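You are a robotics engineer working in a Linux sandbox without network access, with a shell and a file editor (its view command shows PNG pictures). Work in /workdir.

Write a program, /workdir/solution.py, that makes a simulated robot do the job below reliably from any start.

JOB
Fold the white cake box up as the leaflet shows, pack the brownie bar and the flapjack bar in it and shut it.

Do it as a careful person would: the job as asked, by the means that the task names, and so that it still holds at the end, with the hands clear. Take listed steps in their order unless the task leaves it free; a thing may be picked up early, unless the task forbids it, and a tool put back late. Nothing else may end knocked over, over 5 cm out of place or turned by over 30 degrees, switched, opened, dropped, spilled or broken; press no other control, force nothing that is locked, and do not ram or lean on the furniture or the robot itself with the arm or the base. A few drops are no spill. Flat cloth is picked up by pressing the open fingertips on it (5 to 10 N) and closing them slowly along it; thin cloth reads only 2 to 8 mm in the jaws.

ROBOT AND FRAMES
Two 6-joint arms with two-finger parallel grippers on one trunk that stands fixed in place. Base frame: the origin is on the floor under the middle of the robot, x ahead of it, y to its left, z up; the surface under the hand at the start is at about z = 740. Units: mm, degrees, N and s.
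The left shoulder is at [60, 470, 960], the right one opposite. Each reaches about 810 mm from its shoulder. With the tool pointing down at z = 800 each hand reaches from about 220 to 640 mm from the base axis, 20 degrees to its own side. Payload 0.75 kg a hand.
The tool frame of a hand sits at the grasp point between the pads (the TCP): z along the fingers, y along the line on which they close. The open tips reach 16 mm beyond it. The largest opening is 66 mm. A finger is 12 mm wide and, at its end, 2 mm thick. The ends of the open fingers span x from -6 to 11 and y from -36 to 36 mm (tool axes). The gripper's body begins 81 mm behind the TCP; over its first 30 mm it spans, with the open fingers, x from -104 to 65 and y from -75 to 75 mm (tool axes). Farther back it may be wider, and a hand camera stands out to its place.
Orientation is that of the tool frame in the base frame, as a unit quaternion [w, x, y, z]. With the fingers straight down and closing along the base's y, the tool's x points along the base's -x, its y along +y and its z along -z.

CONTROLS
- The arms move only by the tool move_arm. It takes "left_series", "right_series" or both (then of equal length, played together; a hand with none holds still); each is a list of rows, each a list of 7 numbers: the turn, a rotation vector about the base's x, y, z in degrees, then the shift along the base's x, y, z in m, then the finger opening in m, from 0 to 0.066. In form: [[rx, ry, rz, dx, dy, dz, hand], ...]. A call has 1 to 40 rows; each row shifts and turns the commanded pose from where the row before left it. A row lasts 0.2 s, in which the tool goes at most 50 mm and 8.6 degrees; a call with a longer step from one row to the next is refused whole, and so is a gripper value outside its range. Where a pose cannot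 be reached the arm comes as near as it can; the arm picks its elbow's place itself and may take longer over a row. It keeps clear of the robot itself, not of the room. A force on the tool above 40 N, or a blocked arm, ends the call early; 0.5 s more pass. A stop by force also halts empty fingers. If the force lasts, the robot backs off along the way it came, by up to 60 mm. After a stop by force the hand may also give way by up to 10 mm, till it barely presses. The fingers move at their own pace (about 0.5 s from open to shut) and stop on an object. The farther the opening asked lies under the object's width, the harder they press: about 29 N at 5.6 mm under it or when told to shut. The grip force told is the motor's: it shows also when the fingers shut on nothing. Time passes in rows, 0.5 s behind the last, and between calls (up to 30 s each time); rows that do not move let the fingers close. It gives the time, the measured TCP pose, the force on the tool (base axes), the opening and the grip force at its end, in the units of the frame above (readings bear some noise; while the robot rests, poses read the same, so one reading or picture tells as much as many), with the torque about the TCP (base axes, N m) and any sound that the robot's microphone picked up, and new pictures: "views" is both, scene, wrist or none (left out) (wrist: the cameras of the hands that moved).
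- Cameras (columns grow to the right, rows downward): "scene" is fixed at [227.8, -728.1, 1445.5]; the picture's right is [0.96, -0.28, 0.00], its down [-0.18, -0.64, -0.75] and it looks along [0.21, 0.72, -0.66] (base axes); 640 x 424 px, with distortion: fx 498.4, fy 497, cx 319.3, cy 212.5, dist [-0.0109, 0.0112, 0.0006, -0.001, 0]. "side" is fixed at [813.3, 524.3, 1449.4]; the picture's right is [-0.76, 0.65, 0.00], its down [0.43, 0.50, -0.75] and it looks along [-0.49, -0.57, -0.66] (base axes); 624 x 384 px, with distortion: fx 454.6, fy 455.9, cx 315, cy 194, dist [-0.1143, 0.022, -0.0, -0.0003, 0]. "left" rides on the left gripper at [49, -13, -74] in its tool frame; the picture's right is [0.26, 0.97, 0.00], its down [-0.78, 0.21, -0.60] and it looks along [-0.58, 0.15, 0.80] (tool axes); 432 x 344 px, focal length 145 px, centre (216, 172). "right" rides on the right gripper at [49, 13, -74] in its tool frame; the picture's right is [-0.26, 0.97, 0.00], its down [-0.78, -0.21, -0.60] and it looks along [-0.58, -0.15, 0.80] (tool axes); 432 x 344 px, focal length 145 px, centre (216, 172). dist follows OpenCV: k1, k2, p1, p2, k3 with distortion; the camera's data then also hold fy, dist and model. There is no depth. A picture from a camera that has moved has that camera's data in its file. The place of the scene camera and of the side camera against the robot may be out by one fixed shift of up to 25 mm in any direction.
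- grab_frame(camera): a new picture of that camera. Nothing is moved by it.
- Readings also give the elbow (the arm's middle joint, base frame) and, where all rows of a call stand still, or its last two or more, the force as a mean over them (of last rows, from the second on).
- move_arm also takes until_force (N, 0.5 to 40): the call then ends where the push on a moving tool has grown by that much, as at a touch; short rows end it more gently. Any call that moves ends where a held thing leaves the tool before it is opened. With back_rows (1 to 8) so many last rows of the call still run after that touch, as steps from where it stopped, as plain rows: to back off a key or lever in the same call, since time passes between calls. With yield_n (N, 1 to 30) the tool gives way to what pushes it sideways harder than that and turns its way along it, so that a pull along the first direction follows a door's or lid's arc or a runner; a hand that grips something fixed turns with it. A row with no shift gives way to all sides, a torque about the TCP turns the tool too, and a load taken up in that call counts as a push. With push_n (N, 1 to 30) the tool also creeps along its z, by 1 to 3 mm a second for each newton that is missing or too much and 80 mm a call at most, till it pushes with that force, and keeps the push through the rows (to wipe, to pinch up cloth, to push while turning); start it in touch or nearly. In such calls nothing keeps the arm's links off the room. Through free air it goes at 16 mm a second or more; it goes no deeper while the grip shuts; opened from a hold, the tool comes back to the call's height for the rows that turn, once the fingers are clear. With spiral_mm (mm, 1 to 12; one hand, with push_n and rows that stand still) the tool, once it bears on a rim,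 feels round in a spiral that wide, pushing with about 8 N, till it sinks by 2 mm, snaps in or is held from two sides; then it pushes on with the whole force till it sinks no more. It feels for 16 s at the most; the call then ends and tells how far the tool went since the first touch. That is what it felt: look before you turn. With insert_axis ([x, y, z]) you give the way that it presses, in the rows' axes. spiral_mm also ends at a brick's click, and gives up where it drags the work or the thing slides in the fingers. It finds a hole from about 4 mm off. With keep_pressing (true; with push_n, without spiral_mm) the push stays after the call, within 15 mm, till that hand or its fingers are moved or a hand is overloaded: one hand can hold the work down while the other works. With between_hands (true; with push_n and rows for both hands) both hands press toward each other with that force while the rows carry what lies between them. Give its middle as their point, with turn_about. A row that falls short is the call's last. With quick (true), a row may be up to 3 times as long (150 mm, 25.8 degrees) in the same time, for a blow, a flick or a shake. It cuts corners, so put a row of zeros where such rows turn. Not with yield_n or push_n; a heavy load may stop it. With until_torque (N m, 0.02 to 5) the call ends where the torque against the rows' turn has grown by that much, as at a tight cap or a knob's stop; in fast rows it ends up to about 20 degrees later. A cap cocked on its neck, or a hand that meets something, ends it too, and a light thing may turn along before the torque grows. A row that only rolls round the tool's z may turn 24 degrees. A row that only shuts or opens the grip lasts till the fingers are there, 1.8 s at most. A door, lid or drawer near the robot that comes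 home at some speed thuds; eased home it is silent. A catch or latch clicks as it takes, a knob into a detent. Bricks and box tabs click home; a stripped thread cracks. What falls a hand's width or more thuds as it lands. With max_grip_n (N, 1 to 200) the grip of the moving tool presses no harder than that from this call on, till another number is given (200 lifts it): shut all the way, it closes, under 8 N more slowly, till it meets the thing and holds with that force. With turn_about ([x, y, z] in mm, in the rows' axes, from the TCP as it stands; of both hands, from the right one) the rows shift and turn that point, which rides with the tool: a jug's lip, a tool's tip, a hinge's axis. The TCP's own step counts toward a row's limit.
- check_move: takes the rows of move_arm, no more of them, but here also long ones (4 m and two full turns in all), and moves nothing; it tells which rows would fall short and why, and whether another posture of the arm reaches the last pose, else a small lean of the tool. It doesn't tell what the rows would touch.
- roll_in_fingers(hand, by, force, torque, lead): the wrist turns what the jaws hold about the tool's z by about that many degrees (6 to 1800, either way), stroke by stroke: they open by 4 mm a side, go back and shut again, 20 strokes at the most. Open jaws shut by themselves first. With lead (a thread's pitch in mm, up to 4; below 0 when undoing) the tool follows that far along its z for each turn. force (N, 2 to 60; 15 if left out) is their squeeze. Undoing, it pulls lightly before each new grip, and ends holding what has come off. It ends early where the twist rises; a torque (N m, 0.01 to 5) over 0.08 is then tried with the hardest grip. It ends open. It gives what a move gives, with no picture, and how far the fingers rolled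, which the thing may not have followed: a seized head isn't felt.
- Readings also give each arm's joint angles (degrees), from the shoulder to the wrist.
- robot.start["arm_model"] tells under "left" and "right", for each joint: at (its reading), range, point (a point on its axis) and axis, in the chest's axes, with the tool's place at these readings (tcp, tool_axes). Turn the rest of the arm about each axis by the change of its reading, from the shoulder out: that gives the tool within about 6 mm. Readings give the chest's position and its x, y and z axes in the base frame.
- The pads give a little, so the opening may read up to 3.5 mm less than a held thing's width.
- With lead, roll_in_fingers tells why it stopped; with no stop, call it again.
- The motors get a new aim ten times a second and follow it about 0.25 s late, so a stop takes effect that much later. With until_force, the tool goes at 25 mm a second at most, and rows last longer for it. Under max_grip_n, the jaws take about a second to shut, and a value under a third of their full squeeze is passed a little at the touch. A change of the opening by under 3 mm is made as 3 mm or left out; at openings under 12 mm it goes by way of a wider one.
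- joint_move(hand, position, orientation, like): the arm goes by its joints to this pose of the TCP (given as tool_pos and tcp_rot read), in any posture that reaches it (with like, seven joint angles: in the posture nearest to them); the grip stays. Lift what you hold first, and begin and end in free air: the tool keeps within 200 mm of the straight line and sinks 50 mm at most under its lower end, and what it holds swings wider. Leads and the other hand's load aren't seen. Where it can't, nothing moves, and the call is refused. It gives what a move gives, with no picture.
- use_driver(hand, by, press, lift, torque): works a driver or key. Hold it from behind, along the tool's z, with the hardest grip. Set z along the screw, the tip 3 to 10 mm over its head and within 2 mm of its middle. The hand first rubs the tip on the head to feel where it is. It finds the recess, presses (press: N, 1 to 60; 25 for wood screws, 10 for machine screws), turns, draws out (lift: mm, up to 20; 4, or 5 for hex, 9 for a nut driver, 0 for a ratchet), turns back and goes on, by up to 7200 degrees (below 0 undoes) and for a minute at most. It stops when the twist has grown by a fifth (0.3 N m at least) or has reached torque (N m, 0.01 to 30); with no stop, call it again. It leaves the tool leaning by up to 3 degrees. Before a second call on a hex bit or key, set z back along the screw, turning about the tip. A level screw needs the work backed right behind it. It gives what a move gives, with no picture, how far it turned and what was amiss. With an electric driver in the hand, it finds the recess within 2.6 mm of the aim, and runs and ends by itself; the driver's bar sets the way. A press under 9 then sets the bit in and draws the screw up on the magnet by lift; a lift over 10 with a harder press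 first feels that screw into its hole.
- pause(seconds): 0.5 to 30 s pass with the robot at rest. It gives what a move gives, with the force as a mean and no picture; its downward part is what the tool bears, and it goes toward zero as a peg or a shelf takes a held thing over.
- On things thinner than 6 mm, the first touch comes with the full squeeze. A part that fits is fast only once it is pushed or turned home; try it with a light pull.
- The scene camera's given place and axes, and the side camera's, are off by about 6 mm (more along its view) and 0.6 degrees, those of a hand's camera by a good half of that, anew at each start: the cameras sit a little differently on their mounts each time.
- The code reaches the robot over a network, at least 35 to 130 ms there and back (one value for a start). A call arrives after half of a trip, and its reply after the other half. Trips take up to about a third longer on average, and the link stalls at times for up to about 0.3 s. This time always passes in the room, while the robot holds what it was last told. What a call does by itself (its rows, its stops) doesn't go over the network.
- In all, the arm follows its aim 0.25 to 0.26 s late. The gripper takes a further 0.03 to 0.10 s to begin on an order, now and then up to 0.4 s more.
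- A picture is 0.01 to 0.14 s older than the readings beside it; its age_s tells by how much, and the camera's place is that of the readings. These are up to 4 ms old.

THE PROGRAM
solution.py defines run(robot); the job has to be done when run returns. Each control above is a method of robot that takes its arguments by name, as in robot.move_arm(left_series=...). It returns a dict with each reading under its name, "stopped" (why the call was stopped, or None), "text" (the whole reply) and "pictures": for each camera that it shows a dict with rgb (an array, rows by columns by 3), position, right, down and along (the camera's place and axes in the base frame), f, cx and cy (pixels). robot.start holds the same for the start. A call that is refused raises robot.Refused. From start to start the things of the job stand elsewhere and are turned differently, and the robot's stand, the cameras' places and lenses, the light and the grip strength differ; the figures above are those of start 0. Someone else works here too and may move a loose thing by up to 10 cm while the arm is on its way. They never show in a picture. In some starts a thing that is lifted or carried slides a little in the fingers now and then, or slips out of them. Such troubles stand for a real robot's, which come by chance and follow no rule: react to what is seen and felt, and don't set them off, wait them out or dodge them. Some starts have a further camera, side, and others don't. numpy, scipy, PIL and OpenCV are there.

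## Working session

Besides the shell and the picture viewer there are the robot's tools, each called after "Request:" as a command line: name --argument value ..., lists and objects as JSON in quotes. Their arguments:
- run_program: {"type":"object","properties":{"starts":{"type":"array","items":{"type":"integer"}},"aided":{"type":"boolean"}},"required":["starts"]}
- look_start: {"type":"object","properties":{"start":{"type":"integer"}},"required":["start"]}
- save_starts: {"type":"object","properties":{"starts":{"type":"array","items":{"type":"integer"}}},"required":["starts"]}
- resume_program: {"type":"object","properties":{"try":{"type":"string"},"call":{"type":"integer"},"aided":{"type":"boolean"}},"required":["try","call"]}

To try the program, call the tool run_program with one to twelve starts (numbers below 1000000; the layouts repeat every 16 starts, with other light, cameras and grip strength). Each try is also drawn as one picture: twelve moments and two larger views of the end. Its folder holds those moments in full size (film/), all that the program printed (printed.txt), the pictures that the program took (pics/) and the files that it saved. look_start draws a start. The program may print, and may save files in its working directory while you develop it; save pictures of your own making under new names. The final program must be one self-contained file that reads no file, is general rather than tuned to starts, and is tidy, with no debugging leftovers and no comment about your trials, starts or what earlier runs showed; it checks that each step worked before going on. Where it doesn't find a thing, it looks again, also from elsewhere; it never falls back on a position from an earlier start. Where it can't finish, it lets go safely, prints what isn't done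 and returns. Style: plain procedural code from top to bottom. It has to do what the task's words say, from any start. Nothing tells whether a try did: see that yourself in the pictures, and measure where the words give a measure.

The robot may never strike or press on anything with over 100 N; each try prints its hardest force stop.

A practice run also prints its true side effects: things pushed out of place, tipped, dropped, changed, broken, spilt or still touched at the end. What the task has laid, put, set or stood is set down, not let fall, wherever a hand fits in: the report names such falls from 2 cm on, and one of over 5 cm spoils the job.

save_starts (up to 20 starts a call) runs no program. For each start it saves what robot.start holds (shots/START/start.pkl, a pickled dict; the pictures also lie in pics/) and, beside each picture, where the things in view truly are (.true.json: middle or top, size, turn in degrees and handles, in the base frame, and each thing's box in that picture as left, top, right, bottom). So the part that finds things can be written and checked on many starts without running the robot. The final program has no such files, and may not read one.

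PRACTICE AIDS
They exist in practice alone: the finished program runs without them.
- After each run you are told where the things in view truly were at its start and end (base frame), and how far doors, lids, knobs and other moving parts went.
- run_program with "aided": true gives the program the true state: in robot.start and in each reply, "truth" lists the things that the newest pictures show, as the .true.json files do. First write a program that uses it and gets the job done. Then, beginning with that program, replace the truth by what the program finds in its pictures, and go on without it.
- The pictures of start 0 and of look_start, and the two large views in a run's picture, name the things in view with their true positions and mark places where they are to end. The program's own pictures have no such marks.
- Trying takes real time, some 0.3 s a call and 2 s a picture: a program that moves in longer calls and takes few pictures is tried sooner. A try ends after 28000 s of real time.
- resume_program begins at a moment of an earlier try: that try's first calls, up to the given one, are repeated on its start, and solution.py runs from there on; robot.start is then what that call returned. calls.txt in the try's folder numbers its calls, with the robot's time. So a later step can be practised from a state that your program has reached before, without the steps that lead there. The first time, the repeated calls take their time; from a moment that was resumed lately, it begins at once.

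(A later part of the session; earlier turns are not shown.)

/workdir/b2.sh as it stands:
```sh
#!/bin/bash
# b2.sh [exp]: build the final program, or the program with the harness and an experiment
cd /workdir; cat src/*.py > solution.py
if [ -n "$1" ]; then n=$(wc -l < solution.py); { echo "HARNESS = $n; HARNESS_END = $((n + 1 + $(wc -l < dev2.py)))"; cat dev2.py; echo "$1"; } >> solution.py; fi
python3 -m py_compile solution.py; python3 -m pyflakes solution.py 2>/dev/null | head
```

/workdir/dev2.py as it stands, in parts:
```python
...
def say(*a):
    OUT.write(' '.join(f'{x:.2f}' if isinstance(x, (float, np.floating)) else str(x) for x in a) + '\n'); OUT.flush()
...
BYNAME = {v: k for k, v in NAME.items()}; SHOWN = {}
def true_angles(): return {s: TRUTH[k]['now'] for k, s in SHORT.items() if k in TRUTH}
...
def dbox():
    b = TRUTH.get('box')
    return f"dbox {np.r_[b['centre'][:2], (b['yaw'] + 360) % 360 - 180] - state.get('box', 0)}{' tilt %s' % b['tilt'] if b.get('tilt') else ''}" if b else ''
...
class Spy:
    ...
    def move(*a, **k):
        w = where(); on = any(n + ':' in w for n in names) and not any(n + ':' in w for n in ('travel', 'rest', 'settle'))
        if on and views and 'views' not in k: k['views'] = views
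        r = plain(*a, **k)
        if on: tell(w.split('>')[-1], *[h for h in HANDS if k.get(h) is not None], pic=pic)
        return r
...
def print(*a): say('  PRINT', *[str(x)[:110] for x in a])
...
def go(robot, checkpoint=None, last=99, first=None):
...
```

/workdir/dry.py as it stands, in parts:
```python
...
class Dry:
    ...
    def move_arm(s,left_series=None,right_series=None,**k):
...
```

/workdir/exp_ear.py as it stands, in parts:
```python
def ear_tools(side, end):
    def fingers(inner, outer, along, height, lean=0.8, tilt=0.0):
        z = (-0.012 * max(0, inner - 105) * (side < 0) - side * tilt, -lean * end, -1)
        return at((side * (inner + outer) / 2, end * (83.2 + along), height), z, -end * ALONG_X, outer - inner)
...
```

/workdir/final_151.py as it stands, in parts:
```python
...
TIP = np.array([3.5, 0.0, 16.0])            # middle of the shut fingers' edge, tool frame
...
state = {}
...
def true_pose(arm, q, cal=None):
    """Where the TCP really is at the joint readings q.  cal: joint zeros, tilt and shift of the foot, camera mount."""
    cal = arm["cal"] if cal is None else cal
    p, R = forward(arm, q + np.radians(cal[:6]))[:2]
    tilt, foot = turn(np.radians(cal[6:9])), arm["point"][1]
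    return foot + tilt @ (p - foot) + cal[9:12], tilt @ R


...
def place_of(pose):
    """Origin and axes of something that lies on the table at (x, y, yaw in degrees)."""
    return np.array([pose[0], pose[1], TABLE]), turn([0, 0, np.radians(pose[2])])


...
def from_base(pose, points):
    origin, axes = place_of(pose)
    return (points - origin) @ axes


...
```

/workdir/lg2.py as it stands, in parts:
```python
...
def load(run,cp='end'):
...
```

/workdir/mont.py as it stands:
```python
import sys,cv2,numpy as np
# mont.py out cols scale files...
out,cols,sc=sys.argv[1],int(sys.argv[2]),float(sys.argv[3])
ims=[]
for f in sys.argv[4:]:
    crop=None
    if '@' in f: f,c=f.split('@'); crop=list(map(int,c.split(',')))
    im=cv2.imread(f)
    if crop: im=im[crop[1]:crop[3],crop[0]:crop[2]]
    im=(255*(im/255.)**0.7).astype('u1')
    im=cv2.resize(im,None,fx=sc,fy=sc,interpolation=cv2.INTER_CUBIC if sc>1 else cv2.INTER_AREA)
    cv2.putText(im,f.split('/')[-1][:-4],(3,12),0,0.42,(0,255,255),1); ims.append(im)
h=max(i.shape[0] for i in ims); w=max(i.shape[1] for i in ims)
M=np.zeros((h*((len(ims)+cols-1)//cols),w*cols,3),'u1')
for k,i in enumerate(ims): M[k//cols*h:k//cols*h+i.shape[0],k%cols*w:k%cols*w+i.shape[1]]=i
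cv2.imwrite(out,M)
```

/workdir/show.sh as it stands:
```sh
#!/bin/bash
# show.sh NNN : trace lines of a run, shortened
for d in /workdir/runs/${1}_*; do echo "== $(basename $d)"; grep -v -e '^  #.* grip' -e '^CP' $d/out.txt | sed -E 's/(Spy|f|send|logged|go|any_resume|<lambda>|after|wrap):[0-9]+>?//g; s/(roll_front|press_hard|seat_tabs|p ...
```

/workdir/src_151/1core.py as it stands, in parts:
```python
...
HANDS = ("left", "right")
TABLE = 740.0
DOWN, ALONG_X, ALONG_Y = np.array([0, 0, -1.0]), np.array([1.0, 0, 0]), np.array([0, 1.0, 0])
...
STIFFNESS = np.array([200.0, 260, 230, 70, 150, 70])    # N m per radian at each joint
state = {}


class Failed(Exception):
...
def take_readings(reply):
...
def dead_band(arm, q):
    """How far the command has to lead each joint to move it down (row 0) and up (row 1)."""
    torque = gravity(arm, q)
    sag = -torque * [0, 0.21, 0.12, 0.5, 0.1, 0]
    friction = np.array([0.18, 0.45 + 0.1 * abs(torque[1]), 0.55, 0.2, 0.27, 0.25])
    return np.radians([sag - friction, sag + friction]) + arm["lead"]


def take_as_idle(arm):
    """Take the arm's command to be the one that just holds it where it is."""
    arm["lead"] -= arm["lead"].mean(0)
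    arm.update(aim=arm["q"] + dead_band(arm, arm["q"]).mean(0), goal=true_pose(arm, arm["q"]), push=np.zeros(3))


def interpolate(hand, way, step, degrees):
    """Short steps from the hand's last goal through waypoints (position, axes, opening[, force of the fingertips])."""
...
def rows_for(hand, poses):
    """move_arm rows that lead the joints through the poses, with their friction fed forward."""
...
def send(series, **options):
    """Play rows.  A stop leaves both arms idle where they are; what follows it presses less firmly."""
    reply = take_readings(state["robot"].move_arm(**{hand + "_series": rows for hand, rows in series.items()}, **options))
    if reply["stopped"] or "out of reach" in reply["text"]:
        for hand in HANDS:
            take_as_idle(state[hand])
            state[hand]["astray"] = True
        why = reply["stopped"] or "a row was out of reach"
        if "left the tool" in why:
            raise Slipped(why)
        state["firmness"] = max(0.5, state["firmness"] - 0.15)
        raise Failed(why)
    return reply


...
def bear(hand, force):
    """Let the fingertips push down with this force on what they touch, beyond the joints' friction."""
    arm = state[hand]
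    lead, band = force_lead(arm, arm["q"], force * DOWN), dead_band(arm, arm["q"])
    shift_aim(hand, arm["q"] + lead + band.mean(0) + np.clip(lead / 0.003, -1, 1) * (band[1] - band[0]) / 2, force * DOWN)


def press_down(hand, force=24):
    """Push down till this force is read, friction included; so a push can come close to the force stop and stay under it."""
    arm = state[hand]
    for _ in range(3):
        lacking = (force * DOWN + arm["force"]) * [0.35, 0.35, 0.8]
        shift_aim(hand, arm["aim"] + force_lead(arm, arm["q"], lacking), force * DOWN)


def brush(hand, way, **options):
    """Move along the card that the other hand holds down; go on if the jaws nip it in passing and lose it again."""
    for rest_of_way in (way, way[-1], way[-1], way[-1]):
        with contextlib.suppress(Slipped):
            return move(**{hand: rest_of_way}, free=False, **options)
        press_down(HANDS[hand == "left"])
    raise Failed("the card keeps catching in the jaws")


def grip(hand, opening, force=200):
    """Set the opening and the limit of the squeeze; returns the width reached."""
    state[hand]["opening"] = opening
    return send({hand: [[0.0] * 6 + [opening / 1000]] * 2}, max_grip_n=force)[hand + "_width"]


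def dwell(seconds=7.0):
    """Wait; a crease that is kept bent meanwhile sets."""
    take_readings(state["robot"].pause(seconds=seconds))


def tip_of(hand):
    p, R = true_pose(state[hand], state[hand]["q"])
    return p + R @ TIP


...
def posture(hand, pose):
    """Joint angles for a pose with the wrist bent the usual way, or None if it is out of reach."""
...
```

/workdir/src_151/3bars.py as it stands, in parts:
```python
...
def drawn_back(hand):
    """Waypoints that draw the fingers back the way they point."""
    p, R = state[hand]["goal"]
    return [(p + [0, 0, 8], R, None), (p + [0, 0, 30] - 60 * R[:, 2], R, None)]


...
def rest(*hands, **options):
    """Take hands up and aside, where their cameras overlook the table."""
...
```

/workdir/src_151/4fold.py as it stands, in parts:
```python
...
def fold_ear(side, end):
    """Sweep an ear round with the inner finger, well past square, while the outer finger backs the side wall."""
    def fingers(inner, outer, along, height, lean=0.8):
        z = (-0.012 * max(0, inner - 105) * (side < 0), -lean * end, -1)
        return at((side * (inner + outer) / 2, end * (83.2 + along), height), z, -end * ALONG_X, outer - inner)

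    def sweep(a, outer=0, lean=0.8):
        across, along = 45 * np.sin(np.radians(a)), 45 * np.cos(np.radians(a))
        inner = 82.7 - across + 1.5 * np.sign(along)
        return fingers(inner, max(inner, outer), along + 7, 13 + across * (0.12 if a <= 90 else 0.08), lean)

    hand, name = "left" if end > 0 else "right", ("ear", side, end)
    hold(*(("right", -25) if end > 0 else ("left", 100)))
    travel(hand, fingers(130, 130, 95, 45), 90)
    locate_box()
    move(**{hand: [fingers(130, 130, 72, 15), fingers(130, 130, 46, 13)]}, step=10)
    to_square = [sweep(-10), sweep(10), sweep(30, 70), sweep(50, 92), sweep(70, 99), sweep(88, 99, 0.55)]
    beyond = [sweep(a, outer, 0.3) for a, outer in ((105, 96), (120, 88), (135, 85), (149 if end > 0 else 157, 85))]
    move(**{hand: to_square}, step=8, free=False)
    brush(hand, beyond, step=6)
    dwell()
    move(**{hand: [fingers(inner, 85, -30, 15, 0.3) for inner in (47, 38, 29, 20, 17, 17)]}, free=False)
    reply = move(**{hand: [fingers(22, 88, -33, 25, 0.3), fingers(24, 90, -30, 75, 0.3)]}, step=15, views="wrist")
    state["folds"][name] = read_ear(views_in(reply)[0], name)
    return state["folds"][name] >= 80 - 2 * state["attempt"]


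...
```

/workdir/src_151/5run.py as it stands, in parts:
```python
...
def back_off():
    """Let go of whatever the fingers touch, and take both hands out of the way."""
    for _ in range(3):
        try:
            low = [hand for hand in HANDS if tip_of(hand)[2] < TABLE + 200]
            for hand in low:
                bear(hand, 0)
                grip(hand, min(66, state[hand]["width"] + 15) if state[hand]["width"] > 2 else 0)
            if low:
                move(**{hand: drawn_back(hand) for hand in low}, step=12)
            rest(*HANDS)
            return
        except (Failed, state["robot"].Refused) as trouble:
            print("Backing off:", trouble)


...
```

```bash
cd /workdir; ./show.sh 155 200
```

```text
== 155_start1018
END 
  #169 located [396.8 -99.5  -1.7] dbox [-4.8 -2.5 -0.3] bare 0.010 | RS=93 LS=94 RFE=-36 LFE=-38 RBE=-36 LBE=-38
  #179 located [ 398.5 -101.7   -2. ] dbox [-4.5 -2.3  0. ] bare 0.020 | 
now  -14:82/0.0/F12 11:83/-0.6/F11 20:83/-0.3/F11 28:83/-0.4/F11 39:84/-0.3/F11 | back 6:86 dbox [-3.5  0.7 -1. ]
  STOP 189 ear_trial:1715 stopped in row 6 (right hand):  at 44 N (the readings are [0. 0. 3.] [-5. -1.  7.]
  STOP 193 ear_trial:1719 stopped in row 6 (right hand):  at 40 N (the readings are [1. 1. 4.] [ 8. -1.  2.]
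  File "solution.py", line 1742, in run
    ear_trial(k, side, end, start, way, False)
    ~~~~~~~~~^^^^^^^^^^^^^^^^^^^^^^^^^^^^^^^^^
  File "solution.py", line 1719, in ear_trial
```

```bash
cd /workdir; cat > t34.py <<'EOF'
import pickle, numpy as np, sys
src = open('final_151.py').read(); exec(src)
np.set_printoptions(precision=1, suppress=True)
n, d = pickle.load(open('runs/154_start1018/cp_9.pkl','rb')); state.update(d)
arm = state['right']; print(np.degrees(arm['range']).T, arm['cal'], state['sides'], state['front'])
for q, box, w in (([25.6, 25.7, 139.2, 78.5, 42.1, 38.2], (390+5, -103+2.7, -4+.3), 0), ([24.4, 23.7, 137.4, 91.4, 33.5, 31.3], (404+5, -98+2.7, 1.3), 56.3)):
    p, R = true_pose(arm, np.radians(q))
    print([from_base(box, p + R @ (TIP + [0, s*w/2, 0])) for s in (1,-1)], place_of(box)[1].T @ R[:,2])
EOF
python3 t34.py; python3 - <<'EOF'
import pickle,glob
L=pickle.load(open('/workdir/runs/154_start1018/log.pkl','rb'))
print([(l[0], list(l[1]['pictures'])) for l in L if l[0]>=187][:8])
EOF
ls runs/154_start1018/pics | grep right.png | tail -12
```

```text
[[-175.  -104.    20.1 -175.  -105.  -175. ]
 [ 175.    70.   178.   175.   126.   175. ]] [-0.1 -0.1 -0.6  1.1 -1.1  1.6  0.1  0.4 -0.  -0.4 -0.4 -0.8 -6.8  6.4
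 -0.8  0.1  0.  -0.1] [ 390. -100.    0.] [390. -10.   0.]
[array([-131.6, -127.7,   13. ]), array([-131.6, -127.7,   13. ])] [-0.2  0.6 -0.8]
[array([ -62. , -127.8,   18.3]), array([-117.9, -121.2,   18.7])] [ 0.1  0.6 -0.8]
[(187, ['scene', 'right']), (188, ['scene']), (189, ['left']), (190, ['right']), (191, ['scene', 'right']), (192, ['scene', 'right']), (193, ['scene', 'right']), (194, ['scene', 'left'])]
210_right.png
211_right.png
213_right.png
214_right.png
216_right.png
219_right.png
220_right.png
221_right.png
222_right.png
226_right.png
228_right.png
229_right.png
```

```bash
cd /workdir; cat >> exp_ear.py <<'EOF'
def as_1018(robot):
    go(robot, ('154_start1018', 9), last=0); KEEP[0] = False
    state['box'] = np.array([395, -100.3, -3.7]); fingers, sweep = ear_tools(-1, -1); arm = state['right']
    arm['goal'] = fingers(130, 130, 95, 45)[:2]; arm['q'] = posture('right', arm['goal']); arm['aim'] = arm['q'] + dead_band(arm, arm['q']).mean(0); arm['opening'] = 0
    arm.update(rows_for('right', interpolate('right', [fingers(130, 130, 72, 15), fingers(130, 130, 46, 13)], 10, 6))[1])
    dwell(0.5)
    return fingers, sweep
def step_through(hand, way, keys=('RBE', 'RS', 'BW', 'LID')):
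    for w in way:
        r = move(**{hand: w}, step=8, free=False, views='wrist'); a = true_angles(); p, R = true_pose(state[hand], state[hand]['q']); h = state[hand]['width'] / 2
        say(*[f'{k}={a[k]:.1f}' for k in keys], *[from_base(state['box'], p + R @ (TIP + [0, s * h, 0])).round() for s in (1, -1)], 'F', np.round(r[hand + '_wrist_force']), dbox())
EOF
./b2.sh "$(cat exp_ear.py)
def run(robot):
    fingers, sweep = as_1018(robot)
    step_through('right', [fingers(118, 118, 48, 13), fingers(105, 105, 50, 12.5), sweep(-10), sweep(0), sweep(10), sweep(20, 70), sweep(30, 70), sweep(40, 81), sweep(50, 92), sweep(60, 96), sweep(70, 99)])
"
```

```text
(no output)
```

Request:
resume_program --try "151_start1018" --call 177 --aided true

```text
start 1018: the program ran to its end; ended at 424 s after 12 calls; force stops 0; side effects: cake box front is still touched; cake box right back ear is still touched; picture: runs/156_start1018/film.png
truly, at the start (base frame, mm): white cake box middle [425.0, -81.0, 741.0], turned 176.0 degrees; brownie bar middle [322.0, 174.0, 749.0], turned -9.0 degrees; white cake box inside top [425.0, -83.0, 743.0], turned 176.0 degrees; flapjack bar middle [457.0, 212.0, 749.0], turned -56.0 degrees; white cake box inner wall middle [439.0, 91.0, 741.0], turned to -0.0 degrees (shut 90.0, open 0.0); white cake box wall top middle [436.0, 61.0, 741.0], turned to -0.0 degrees (shut 90.0, open 0.0); white cake box right front ear middle [326.0, 39.0, 741.0], turned to -0.0 degrees (shut 90.0, open 0.0); white cake box front wall middle [434.0, 32.0, 741.0], turned to -0.0 degrees (shut 90.0, open 0.0); white cake box right side middle [317.0, -73.0, 741.0], turned to -0.0 degrees (shut 90.0, open 0.0); white cake box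 right back ear middle [309.0, -185.0, 741.0], turned to 0.0 degrees (shut 90.0, open 0.0); white cake box left front ear middle [542.0, 23.0, 741.0], turned to -0.0 degrees (shut 90.0, open 0.0); white cake box back wall middle [417.0, -194.0, 741.0], turned to -0.0 degrees (shut 90.0, open 0.0); white cake box right lid wing middle [311.0, -298.0, 741.0], turned to 0.0 degrees (shut 90.0, open 0.0); white cake box left side middle [533.0, -90.0, 741.0], turned to -0.0 degrees (shut 90.0, open 0.0); white cake box lid middle [408.0, -302.0, 741.0], turned to 0.0 degrees (shut 90.0, open 0.0); white cake box left back ear middle [524.0, -202.0, 741.0], turned to 0.0 degrees (shut 90.0, open 0.0)
truly, at the end (base frame, mm): white cake box middle [392.0, -103.0, 742.0], turned 177.0 degrees; brownie bar middle [433.0, 326.0, 749.0], turned 90.0 degrees; white cake box inside top [392.0, -104.0, 743.0], turned 177.0 degrees; flapjack bar middle [551.0, 308.0, 749.0], turned -91.0 degrees; white cake box front wall middle [397.0, 10.0, 741.0], turned to 0.2 degrees (shut 90.0, open 0.0); white cake box right back ear middle [334.0, -195.0, 768.0], turned to 67.3 degrees (shut 90.0, open 0.0); white cake box wall top middle [398.0, 40.0, 741.0], turned to 0.1 degrees (shut 90.0, open 0.0); white cake box inner wall middle [400.0, 70.0, 742.0], turned to 0.0 degrees (shut 90.0, open 0.0); white cake box back wall middle [386.0, -216.0, 742.0], turned to -1.1 degrees (shut 90.0, open 0.0); white cake box right front ear middle [299.0, 9.0, 769.0], turned to -36.8 degrees (shut 90.0, open 0.0); white cake box left front ear middle [496.0, -1.0, 768.0], turned to -36.6 degrees (shut 90.0, open 0.0); white cake box right lid wing middle [283.0, -323.0, 742.0], turned to 0.1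 degrees (shut 90.0, open 0.0); white cake box right side middle [311.0, -99.0, 769.0], turned to 92.4 degrees (shut 90.0, open 0.0); white cake box lid middle [381.0, -324.0, 741.0], turned to 0.8 degrees (shut 90.0, open 0.0); white cake box left back ear middle [440.0, -186.0, 769.0], turned to 95.3 degrees (shut 90.0, open 0.0); white cake box left side middle [473.0, -106.0, 769.0], turned to 89.3 degrees (shut 90.0, open 0.0)
truly, parts that move: white cake box inner wall turns from 90 (shut) to 0 (open) degrees: -0 at the start, -0 to -0 on the way, 0 at the end; white cake box wall top turns from 90 (shut) to 0 (open) degrees: -0 at the start, -0 to 0.1 on the way, 0.1 at the end; white cake box right front ear turns from 90 (shut) to 0 (open) degrees: -0 at the start, -36.8 to -0 on the way, -36.8 at the end; white cake box front wall turns from 90 (shut) to 0 (open) degrees: -0 at the start, -0 to 0.9 on the way, 0.2 at the end; white cake box right side turns from 90 (shut) to 0 (open) degrees: -0 at the start, -0 to 103 on the way, 92.4 at the end; white cake box right back ear turns from 90 (shut) to 0 (open) degrees: 0 at the start, -36.8 to 67.3 on the way, 67.3 at the end; white cake box left front ear turns from 90 (shut) to 0 (open) degrees: -0 at the start, -36.6 to -0 on the way, -36.6 at the end; white cake box back wall turns from 90 (shut) to 0 (open) degrees: -0 at the start, -3.4 to -0 on the way, -1.1 at the end
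```

```bash
cd /workdir; ./show.sh 156 200; ls runs/156*/pics | grep png | tr '\n' ' '
```

```text
== 156_start1018
END 
RBE=-30.0 RS=96.0 BW=-0.4 LID=0.0 [-121. -131.   13.] [-121. -131.   13.] F [  7.   0. -11.] dbox [-5.  -2.7 -0.3]
RBE=-20.6 RS=99.3 BW=-0.2 LID=0.1 [-108. -134.   12.] [-108. -134.   12.] F [  7.  -1. -12.] dbox [-5.  -2.7 -0.3]
RBE=-8.5 RS=103.0 BW=-0.7 LID=0.0 [ -95. -136.   13.] [ -95. -136.   13.] F [-9. -2.  7.] dbox [-5.  -2.7 -0.3]
RBE=0.3 RS=102.6 BW=-0.6 LID=0.0 [ -86. -136.   14.] [ -86. -136.   14.] F [-9. -2.  6.] dbox [-5.  -2.7 -0.3]
RBE=8.7 RS=101.6 BW=-0.6 LID=0.0 [ -77. -135.   15.] [ -77. -135.   15.] F [-8. -2.  5.] dbox [-5.  -2.7 -0.3]
RBE=14.3 RS=101.3 BW=-1.3 LID=0.9 [ -72. -132.   17.] [ -72. -132.   17.] F [-8. -3.  6.] dbox [-5.  -2.7 -0.3]
RBE=24.6 RS=100.9 BW=-3.4 LID=2.5 [ -63. -129.   17.] [ -71. -129.   18.] F [-9. -6.  7.] dbox [-5.  -2.7 -0.3] tilt 1
RBE=32.2 RS=95.7 BW=-1.5 LID=1.2 [ -58. -125.   17.] [ -83. -125.   17.] F [ 3. -1.  1.] dbox [-4.  -2.7  0.7]
RBE=42.5 RS=94.1 BW=-1.6 LID=1.3 [ -53. -119.   17.] [ -96. -120.   18.] F [  7.   0. -11.] dbox [-3.  -2.7  0.7]
RBE=56.7 RS=92.5 BW=-1.5 LID=0.8 [ -46. -112.   18.] [ -97. -112.   18.] F [-6. -7.  7.] dbox [-3.  -2.7  0.7]
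RBE=67.3 RS=92.4 BW=-1.1 LID=0.8 [ -43. -105.   19.] [-100. -106.   19.] F [-7. -6.  6.] dbox [-3.  -2.7  0.7]
219_right.png 220_right.png 221_right.png 222_right.png 223_right.png 224_right.png 225_right.png 226_right.png 227_right.png 228_right.png 229_right.png 
```

```bash
cd /workdir; ./b2.sh "$(cat exp_ear.py)
def run(robot):
    fingers, sweep = as_1018(robot)
    step_through('right', [[fingers(130, 130, 72, 15), fingers(130, 130, 72, 28), fingers(130, 130, 46, 28)], fingers(118, 118, 48, 23), fingers(105, 105, 50, 17), sweep(-10, up=-1), sweep(0, up=-3), sweep(10, up=0), sweep(20, 70, up=4), sweep(30, 70, up=8), sweep(40, 81, up=6), sweep(50, 92, up=3), sweep(60, 96), sweep(70, 99)])
"
```

```text
(no output)
```

Request:
resume_program --try "151_start1018" --call 177 --aided true

```text
start 1018: the program ran to its end; ended at 427 s after 13 calls; force stops 0; side effects: cake box front is still touched; cake box right back ear is still touched; picture: runs/157_start1018/film.png
truly, at the start (base frame, mm): white cake box middle [425.0, -81.0, 741.0], turned 176.0 degrees; brownie bar middle [322.0, 174.0, 749.0], turned -9.0 degrees; white cake box inside top [425.0, -83.0, 743.0], turned 176.0 degrees; flapjack bar middle [457.0, 212.0, 749.0], turned -56.0 degrees; white cake box inner wall middle [439.0, 91.0, 741.0], turned to -0.0 degrees (shut 90.0, open 0.0); white cake box wall top middle [436.0, 61.0, 741.0], turned to -0.0 degrees (shut 90.0, open 0.0); white cake box right front ear middle [326.0, 39.0, 741.0], turned to -0.0 degrees (shut 90.0, open 0.0); white cake box front wall middle [434.0, 32.0, 741.0], turned to -0.0 degrees (shut 90.0, open 0.0); white cake box right side middle [317.0, -73.0, 741.0], turned to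 -0.0 degrees (shut 90.0, open 0.0); white cake box right back ear middle [309.0, -185.0, 741.0], turned to 0.0 degrees (shut 90.0, open 0.0); white cake box left front ear middle [542.0, 23.0, 741.0], turned to -0.0 degrees (shut 90.0, open 0.0); white cake box back wall middle [417.0, -194.0, 741.0], turned to -0.0 degrees (shut 90.0, open 0.0); white cake box right lid wing middle [311.0, -298.0, 741.0], turned to 0.0 degrees (shut 90.0, open 0.0); white cake box left side middle [533.0, -90.0, 741.0], turned to -0.0 degrees (shut 90.0, open 0.0); white cake box lid middle [408.0, -302.0, 741.0], turned to 0.0 degrees (shut 90.0, open 0.0); white cake box left back ear middle [524.0, -202.0, 741.0], turned to 0.0 degrees (shut 90.0, open 0.0)
truly, at the end (base frame, mm): white cake box middle [390.0, -102.0, 742.0], turned 177.0 degrees; brownie bar middle [433.0, 326.0, 749.0], turned 90.0 degrees; white cake box inside top [390.0, -104.0, 743.0], turned 177.0 degrees; flapjack bar middle [551.0, 308.0, 749.0], turned -91.0 degrees; white cake box front wall middle [397.0, 11.0, 741.0], turned to 0.0 degrees (shut 90.0, open 0.0); white cake box right back ear middle [331.0, -194.0, 767.0], turned to 66.7 degrees (shut 90.0, open 0.0); white cake box wall top middle [399.0, 40.0, 741.0], turned to 0.2 degrees (shut 90.0, open 0.0); white cake box inner wall middle [401.0, 70.0, 742.0], turned to 0.0 degrees (shut 90.0, open 0.0); white cake box back wall middle [384.0, -216.0, 742.0], turned to -0.1 degrees (shut 90.0, open 0.0); white cake box right front ear middle [298.0, 10.0, 768.0], turned to -37.2 degrees (shut 90.0, open 0.0); white cake box left front ear middle [496.0, -2.0, 768.0], turned to -36.6 degrees (shut 90.0, open 0.0); white cake box right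 lid wing middle [279.0, -321.0, 742.0], turned to 0.0 degrees (shut 90.0, open 0.0); white cake box right side middle [310.0, -98.0, 768.0], turned to 91.6 degrees (shut 90.0, open 0.0); white cake box lid middle [377.0, -323.0, 741.0], turned to 0.1 degrees (shut 90.0, open 0.0); white cake box left back ear middle [438.0, -186.0, 768.0], turned to 95.3 degrees (shut 90.0, open 0.0); white cake box left side middle [472.0, -107.0, 768.0], turned to 89.3 degrees (shut 90.0, open 0.0)
truly, parts that move: white cake box inner wall turns from 90 (shut) to 0 (open) degrees: -0 at the start, -0 to -0 on the way, 0 at the end; white cake box wall top turns from 90 (shut) to 0 (open) degrees: -0 at the start, -0 to 0.2 on the way, 0.2 at the end; white cake box right front ear turns from 90 (shut) to 0 (open) degrees: -0 at the start, -37.3 to -0 on the way, -37.2 at the end; white cake box front wall turns from 90 (shut) to 0 (open) degrees: -0 at the start, -0 to 0.5 on the way, 0 at the end; white cake box right side turns from 90 (shut) to 0 (open) degrees: -0 at the start, -0 to 93.4 on the way, 91.6 at the end; white cake box right back ear turns from 90 (shut) to 0 (open) degrees: 0 at the start, -36.8 to 66.7 on the way, 66.7 at the end; white cake box left front ear turns from 90 (shut) to 0 (open) degrees: -0 at the start, -36.6 to -0 on the way, -36.6 at the end; white cake box back wall turns from 90 (shut) to 0 (open) degrees: -0 at the start, -0.9 to -0 on the way, -0.1 at the end
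```

```bash
cd /workdir; ./show.sh 157 200; P=runs/156_start1018/pics; Q=runs/157_start1018/pics; C=@120,0,400,220; python3 mont.py v/m.png 6 1.1 $(for i in 219 220 221 223 224 225; do echo $P/${i}_right.png$C; done) $(for i in 219 221 222 224 225 226; do echo $Q/${i}_right.png$C; done)
```

```text
== 157_start1018
END 
RBE=-36.7 RS=93.4 BW=-0.3 LID=0.2 [-131. -129.   30.] [-131. -129.   30.] F [-5. -4.  5.] dbox [-5.  -2.7 -0.3]
RBE=-28.1 RS=87.7 BW=0.0 LID=-0.0 [-122. -133.   25.] [-122. -133.   25.] F [ 4. -4. -4.] dbox [-5.  -2.7 -0.3]
RBE=-10.3 RS=83.4 BW=-0.0 LID=0.0 [-107. -134.   20.] [-107. -134.   20.] F [ 2. -1.  5.] dbox [-5.  -1.7  0.7]
RBE=4.0 RS=85.1 BW=-0.0 LID=0.0 [ -94. -133.   14.] [ -94. -133.   14.] F [-8. -2.  8.] dbox [-5.  -1.7  0.7]
RBE=12.2 RS=86.2 BW=-0.0 LID=0.0 [ -84. -134.   13.] [ -84. -134.   13.] F [-6. -2.  7.] dbox [-5.  -1.7  0.7]
RBE=15.3 RS=86.2 BW=-0.1 LID=0.0 [ -80. -134.   14.] [ -80. -134.   14.] F [ -3.  -0. -10.] dbox [-5.  -1.7  0.7]
RBE=22.1 RS=86.2 BW=-0.1 LID=0.0 [ -72. -132.   20.] [ -72. -132.   20.] F [-3.  0. -9.] dbox [-5.  -1.7  0.7]
RBE=29.7 RS=86.8 BW=-0.9 LID=0.0 [ -65. -129.   26.] [ -73. -129.   26.] F [ -1.  -3. -10.] dbox [-5.  -1.7  0.7] tilt 1
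RBE=37.5 RS=89.3 BW=-0.2 LID=0.1 [ -57. -124.   24.] [ -83. -124.   24.] F [-6. -6.  7.] dbox [-5.  -1.7  0.7]
RBE=46.4 RS=91.2 BW=-0.2 LID=0.1 [ -51. -119.   22.] [ -93. -120.   22.] F [-6. -6.  7.] dbox [-5.  -1.7  0.7]
RBE=56.9 RS=91.6 BW=-0.1 LID=0.1 [ -47. -113.   19.] [ -98. -113.   19.] F [-7. -6.  6.] dbox [-5.  -1.7  0.7]
RBE=66.7 RS=91.6 BW=-0.1 LID=0.1 [ -44. -106.   19.] [-101. -106.   19.] F [-8. -7.  8.] dbox [-5.  -1.7  0.7]
```

View /workdir/v/m.png

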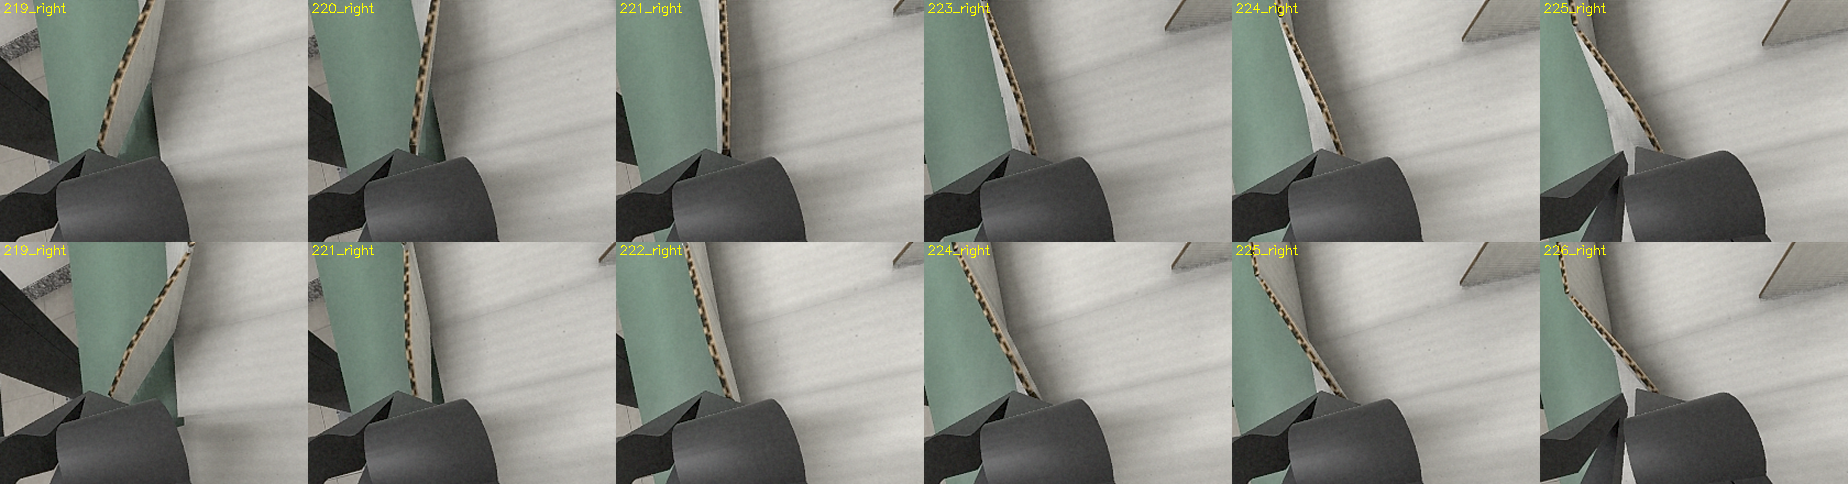

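```bash
cd /workdir; python3 - <<'EOF'
import re
def sub(f, a, b):
    s = open(f).read(); assert s.count(a) == 1, (f, a, s.count(a)); open(f, 'w').write(s.replace(a, b))
sub('src/1core.py', '''    """Play rows.  A stop leaves both arms idle where they are; what follows it presses less firmly."""
    reply = take_readings(state["robot"].move_arm(**{hand + "_series": rows for hand, rows in series.items()}, **options))
    if reply["stopped"] or "out of reach" in reply["text"]:
        for hand in HANDS:
            take_as_idle(state[hand])
            state[hand]["astray"] = True
''', '''    """Play rows.  A stop leaves both arms idle where they are, so a hand that held the card down has to press again."""
    reply = take_readings(state["robot"].move_arm(**{hand + "_series": rows for hand, rows in series.items()}, **options))
    if reply["stopped"] or "out of reach" in reply["text"]:
        held = {hand: state[hand]["push"] @ DOWN for hand in HANDS if hand not in series and state[hand]["push"].any()}
        for hand in HANDS:
            take_as_idle(state[hand])
            state[hand]["astray"] = True
        for hand, force in held.items():
            press_down(hand, min(force, HOLD))
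''')
sub('src/1core.py', '''def press_down(hand, force=24):''', '''def press_down(hand, force=HOLD):''')
sub('src/1core.py', '''state = {}

''', '''HOLD = 24.0                                 # N with which a hand keeps the card in place
state = {}

''')
sub('src/1core.py', '''        press_down(HANDS[hand == "left"])
''', '')
sub('src/4fold.py', '''    """Sweep an ear round with the inner finger, well past square, while the outer finger backs the side wall."""
''', '''    """Sweep an ear round with the inner finger, well past square, while the outer finger backs the side wall.

    The finger sinks while the ear points outward and rises once it points in.  That keeps the side wall from leaning in,
    which would dig the ear's corner into the crease that it has to cross."""
''')
sub('src/4fold.py', '''        return fingers(inner, max(inner, outer), along + 7, 13 + across * (0.12 if a <= 90 else 0.08), lean)
''', '''        height = np.interp(a, (-10, 10, 30, 88, 105, 157), (12, 13, 21, 18.5, 16.5, 14.5))
        return fingers(inner, max(inner, outer), along + 7, height, lean)
''')
sub('src/4fold.py', '''[fingers(130, 130, 72, 15), fingers(130, 130, 46, 13)]''', '''[fingers(130, 130, 72, 24), fingers(130, 130, 46, 24)]''')
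sub('src/5run.py', '''    """Let go of whatever the fingers touch, and take both hands out of the way."""
    for _ in range(3):
        try:
            low = [hand for hand in HANDS if tip_of(hand)[2] < TABLE + 200]
            for hand in low:
                bear(hand, 0)
                grip(hand, min(66, state[hand]["width"] + 15) if state[hand]["width"] > 2 else 0)
            if low:
                move(**{hand: drawn_back(hand) for hand in low}, step=12)
            rest(*HANDS)
            return
''', '''    """Let go of whatever the fingers touch, and take both hands out of the way; one that holds the card down goes last."""
    for _ in range(3):
        try:
            for hand in sorted(HANDS, key=lambda hand: state[hand]["push"].any()):
                if tip_of(hand)[2] < TABLE + 200:
                    bear(hand, 0)
                    grip(hand, min(66, state[hand]["width"] + 15) if state[hand]["width"] > 2 else 0)
                    move(**{hand: drawn_back(hand)}, step=12)
                rest(hand)
            return
''')
EOF
./b2.sh "$(cat exp_ear.py)
def run(robot):
    fingers, sweep = as_1018(robot)
    trace_send('back_off fold_ear', keys=('RS','RBE','BW','LID'), skip=('hold', 'locate_box', 'travel'))
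    for hand in HANDS: take_as_idle(state[hand]); state[hand]['astray'] = True
    state['right']['opening'] = 56
    press_down('left'); back_off(); find_box_again(); save('x'); say('found', state['box'], dbox())
    ok = carry_out(fold_ear, -1, -1); state['robot'].grab_frame(camera='scene'); say(ok, true_angles())
"
```

```text
(no output)
```

Request:
resume_program --try "151_start1018" --call 178 --aided true

```text
start 1018: the program ran to its end; ended at 482 s after 35 calls; force stops 1, the hardest at 48 N; side effects: cake box front is still touched; picture: runs/158_start1018/film.png
truly, at the start (base frame, mm): white cake box middle [425.0, -81.0, 741.0], turned 176.0 degrees; brownie bar middle [322.0, 174.0, 749.0], turned -9.0 degrees; white cake box inside top [425.0, -83.0, 743.0], turned 176.0 degrees; flapjack bar middle [457.0, 212.0, 749.0], turned -56.0 degrees; white cake box inner wall middle [439.0, 91.0, 741.0], turned to -0.0 degrees (shut 90.0, open 0.0); white cake box wall top middle [436.0, 61.0, 741.0], turned to -0.0 degrees (shut 90.0, open 0.0); white cake box right front ear middle [326.0, 39.0, 741.0], turned to -0.0 degrees (shut 90.0, open 0.0); white cake box front wall middle [434.0, 32.0, 741.0], turned to -0.0 degrees (shut 90.0, open 0.0); white cake box right side middle [317.0, -73.0, 741.0], turned to -0.0 degrees (shut 90.0, open 0.0); white cake box right back ear middle [309.0, -185.0, 741.0], turned to 0.0 degrees (shut 90.0, open 0.0); white cake box left front ear middle [542.0, 23.0, 741.0], turned to -0.0 degrees (shut 90.0, open 0.0); white cake box back wall middle [417.0, -194.0, 741.0], turned to -0.0 degrees (shut 90.0, open 0.0); white cake box right lid wing middle [311.0, -298.0, 741.0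], turned to 0.0 degrees (shut 90.0, open 0.0); white cake box left side middle [533.0, -90.0, 741.0], turned to -0.0 degrees (shut 90.0, open 0.0); white cake box lid middle [408.0, -302.0, 741.0], turned to 0.0 degrees (shut 90.0, open 0.0); white cake box left back ear middle [524.0, -202.0, 741.0], turned to 0.0 degrees (shut 90.0, open 0.0)
truly, at the end (base frame, mm): white cake box middle [406.0, -111.0, 742.0], turned -174.0 degrees; brownie bar middle [433.0, 326.0, 749.0], turned 90.0 degrees; white cake box inside top [406.0, -112.0, 743.0], turned -174.0 degrees; flapjack bar middle [551.0, 308.0, 749.0], turned -91.0 degrees; white cake box front wall middle [394.0, 2.0, 741.0], turned to -0.0 degrees (shut 90.0, open 0.0); white cake box wall top middle [391.0, 32.0, 742.0], turned to 0.8 degrees (shut 90.0, open 0.0); white cake box inner wall middle [388.0, 61.0, 742.0], turned to 0.1 degrees (shut 90.0, open 0.0); white cake box right back ear middle [363.0, -196.0, 768.0], turned to 96.2 degrees (shut 90.0, open 0.0); white cake box right side middle [325.0, -119.0, 768.0], turned to 90.8 degrees (shut 90.0, open 0.0); white cake box right front ear middle [296.0, -15.0, 768.0], turned to -36.7 degrees (shut 90.0, open 0.0); white cake box left front ear middle [492.0, 6.0, 769.0], turned to -36.9 degrees (shut 90.0, open 0.0); white cake box back wall middle [418.0, -223.0, 742.0], turned to 0.0 degrees (shut 90.0, open 0.0); white cake box left back ear middle [465.0, -185.0, 767.0], turned to 95.2 degrees (shut 90.0, open 0.0); white cake box left side middle [486.0, -102.0, 768.0], turned to 91.9 degrees (shut 90.0, open 0.0); white cake box right lid wing middle [333.0, -344.0, 742.0], turned to 0.4 degrees (shut 90.0, open 0.0); white cake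 box lid middle [429.0, -331.0, 742.0], turned to -0.1 degrees (shut 90.0, open 0.0)
truly, parts that move: white cake box inner wall turns from 90 (shut) to 0 (open) degrees: -0 at the start, -0 to 0.1 on the way, 0.1 at the end; white cake box wall top turns from 90 (shut) to 0 (open) degrees: -0 at the start, -0 to 0.8 on the way, 0.8 at the end; white cake box right front ear turns from 90 (shut) to 0 (open) degrees: -0 at the start, -36.8 to -0 on the way, -36.7 at the end; white cake box front wall turns from 90 (shut) to 0 (open) degrees: -0 at the start, -0 to 1.9 on the way, -0 at the end; white cake box right side turns from 90 (shut) to 0 (open) degrees: -0 at the start, -0 to 108.9 on the way, 90.8 at the end; white cake box right back ear turns from 90 (shut) to 0 (open) degrees: 0 at the start, -36.8 to 162.3 on the way, 96.2 at the end; white cake box left front ear turns from 90 (shut) to 0 (open) degrees: -0 at the start, -36.9 to -0 on the way, -36.9 at the end; white cake box back wall turns from 90 (shut) to 0 (open) degrees: -0 at the start, -7.9 to -0 on the way, 0 at the end
```

```bash
cd /workdir; ./show.sh 158 200
```

```text
== 158_start1018
END 
#191 shift_aim:268 L x2 [106  5][106  5] w0.0 g17.9 F[0 -3 23] R[-65 -126  19] F[2 0 2] 101.1/25.8/-3.8/2.4 d 9 2 5 tilt1
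#192 grip L x2 [107  5][107  5] w0.0 g17.9 F[1 -3 24] R[-67 -125  19] F[-3 1 1] 100.4/27.4/-3.8/2.4 d 10 3 6 tilt1
#193 back_of L x-6 [99 5][99 5] w0.0 g18.1 F[-1 -9 21] R[-70 -161  93] F[10 6 -9] 93.6/-2.1/-0.1/0.1 d 9 -9 10 
#194 rest:776 L x-6 [100  5][100  5] w0.0 g17.6 F[-2 -9 22] R[-39 -244 177] F[1  1 -10] 93.6/-2.1/-0.1/0.1 d 9 -8 10 
#195 shift_aim:268 L x-6 [99 6][99 6] w0.0 g18.0 F[7 -6 -2] R[-38 -244 177] F[1 1 -8] 93.6/-2.1/-0.1/0.1 d 9 -9 10 
#196 grip L x-7 [98 6][98 6] w0.0 g18.0 F[4 -3 0] R[-38 -244 177] F[2 1 -8] 93.6/-2.1/-0.1/0.1 d 9 -9 10 
#197 back_of L x-15 [131 83][131 83] w0.0 g18.3 F[10 -11 -7] R[-37 -244 178] F[2 1 -6] 93.6/-2.1/-0.1/0.1 d 9 -9 10 
#198 rest:776 L x-84 [462 154][411 197] w65.9 g0.1 F[12 -1 -3] R[-36 -244 179] F[4 1 -6] 93.6/-2.1/-0.1/0.1 d 9 -9 10 
  SEARCH [ 395.  -100.3   -3.7] -> [ 411.  -108.3    5.9]
found [ 408.  -106.6    6. ] dbox [-4.  -2.4 -0. ]
  #205 located [ 407.8 -106.4    6.1] dbox [-3.8 -2.6 -0.1] bare 0.023 | RS=94 LS=92 RFE=-37 LFE=-37 RBE=-2 LBE=95
  #214 located [ 409.4 -108.6    5.8] dbox [-5.4 -2.4  0.2] bare 0.058 | 
#215 fold_ear:1173 L x-2 [101  5][101  5] w0.0 g15.8 F[-4 3 24] R[-131 -129  22] F[-7 -4 7] 93.6/-2.1/-0.0/0.0 d -5 -2 0 
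#216 fold_ear:1176 L x-2 [101  5][101  5] w0.0 g15.6 F[0 -1 25] R[-70 -92 19] F[0 -3 -8] 91.9/86.3/-0.7/0.5 d -5 -2 0 
#217 brush:291 L x-1 [101  5][101  5] w0.0 g15.9 F[-1 0 26] R[-76 -51 13] F[-3 -6 6] 90.9/162.2/0.0/-0.1 d -3 -1 0 
#219 fold_ear:1179 L x-1 [101  5][101  5] w0.0 g16.3 F[0 1 25] R[-51 -53 15] F[-11 -7  4] 90.8/96.2/0.0/-0.1 d -3 -1 0 
#220 fold_ear:1180 L x-1 [101  5][101  5] w0.0 g16.3 F[-2 1 25] R[-55 -53 77] F[4 4 -9] 90.8/96.2/0.0/-0.1 d -3 -2 0 
  #220 ear RBE 95/96
True {'RS': 90.8, 'LS': 91.9, 'RFE': -36.7, 'LFE': -36.9, 'RBE': 96.2, 'LBE': 95.2, 'FW': -0.0, 'WT': 0.8, 'IW': 0.1, 'BW': 0.0, 'LID': -0.1, 'RW': 0.4, 'LW': 0.4, 'LF': -0.0}
```

```bash
cd /workdir; cat >> dev2.py <<'EOF'
def split_ears():
    plain = G['move']
    def move(*a, **k):
        import sys
        f = sys._getframe(1)
        if f.f_code.co_name == 'fold_ear':
            v = f.f_locals; way = k[v['hand']]
            if way is v.get('to_square'):
                S, E, W = BYNAME['side', v['side']], BYNAME[v['name']], 'BW' if v['end'] < 0 else 'FW'; out = [f"{true_angles()[S]:.0f}"]
                for part in (way[:2], way[2:3], way[3:]):
                    r = plain(**{**k, v['hand']: part, 'views': 'wrist'}); t = true_angles(); out.append(f"{t[E]:.0f}:{t[S]:.0f}/{t[W]:.1f}")
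                say('  EAR', E, *out); return r
        return plain(*a, **k)
    G['move'] = move
EOF
./b2.sh "def run(robot):
    split_ears(); go(robot)"
```

```text
(no output)
```

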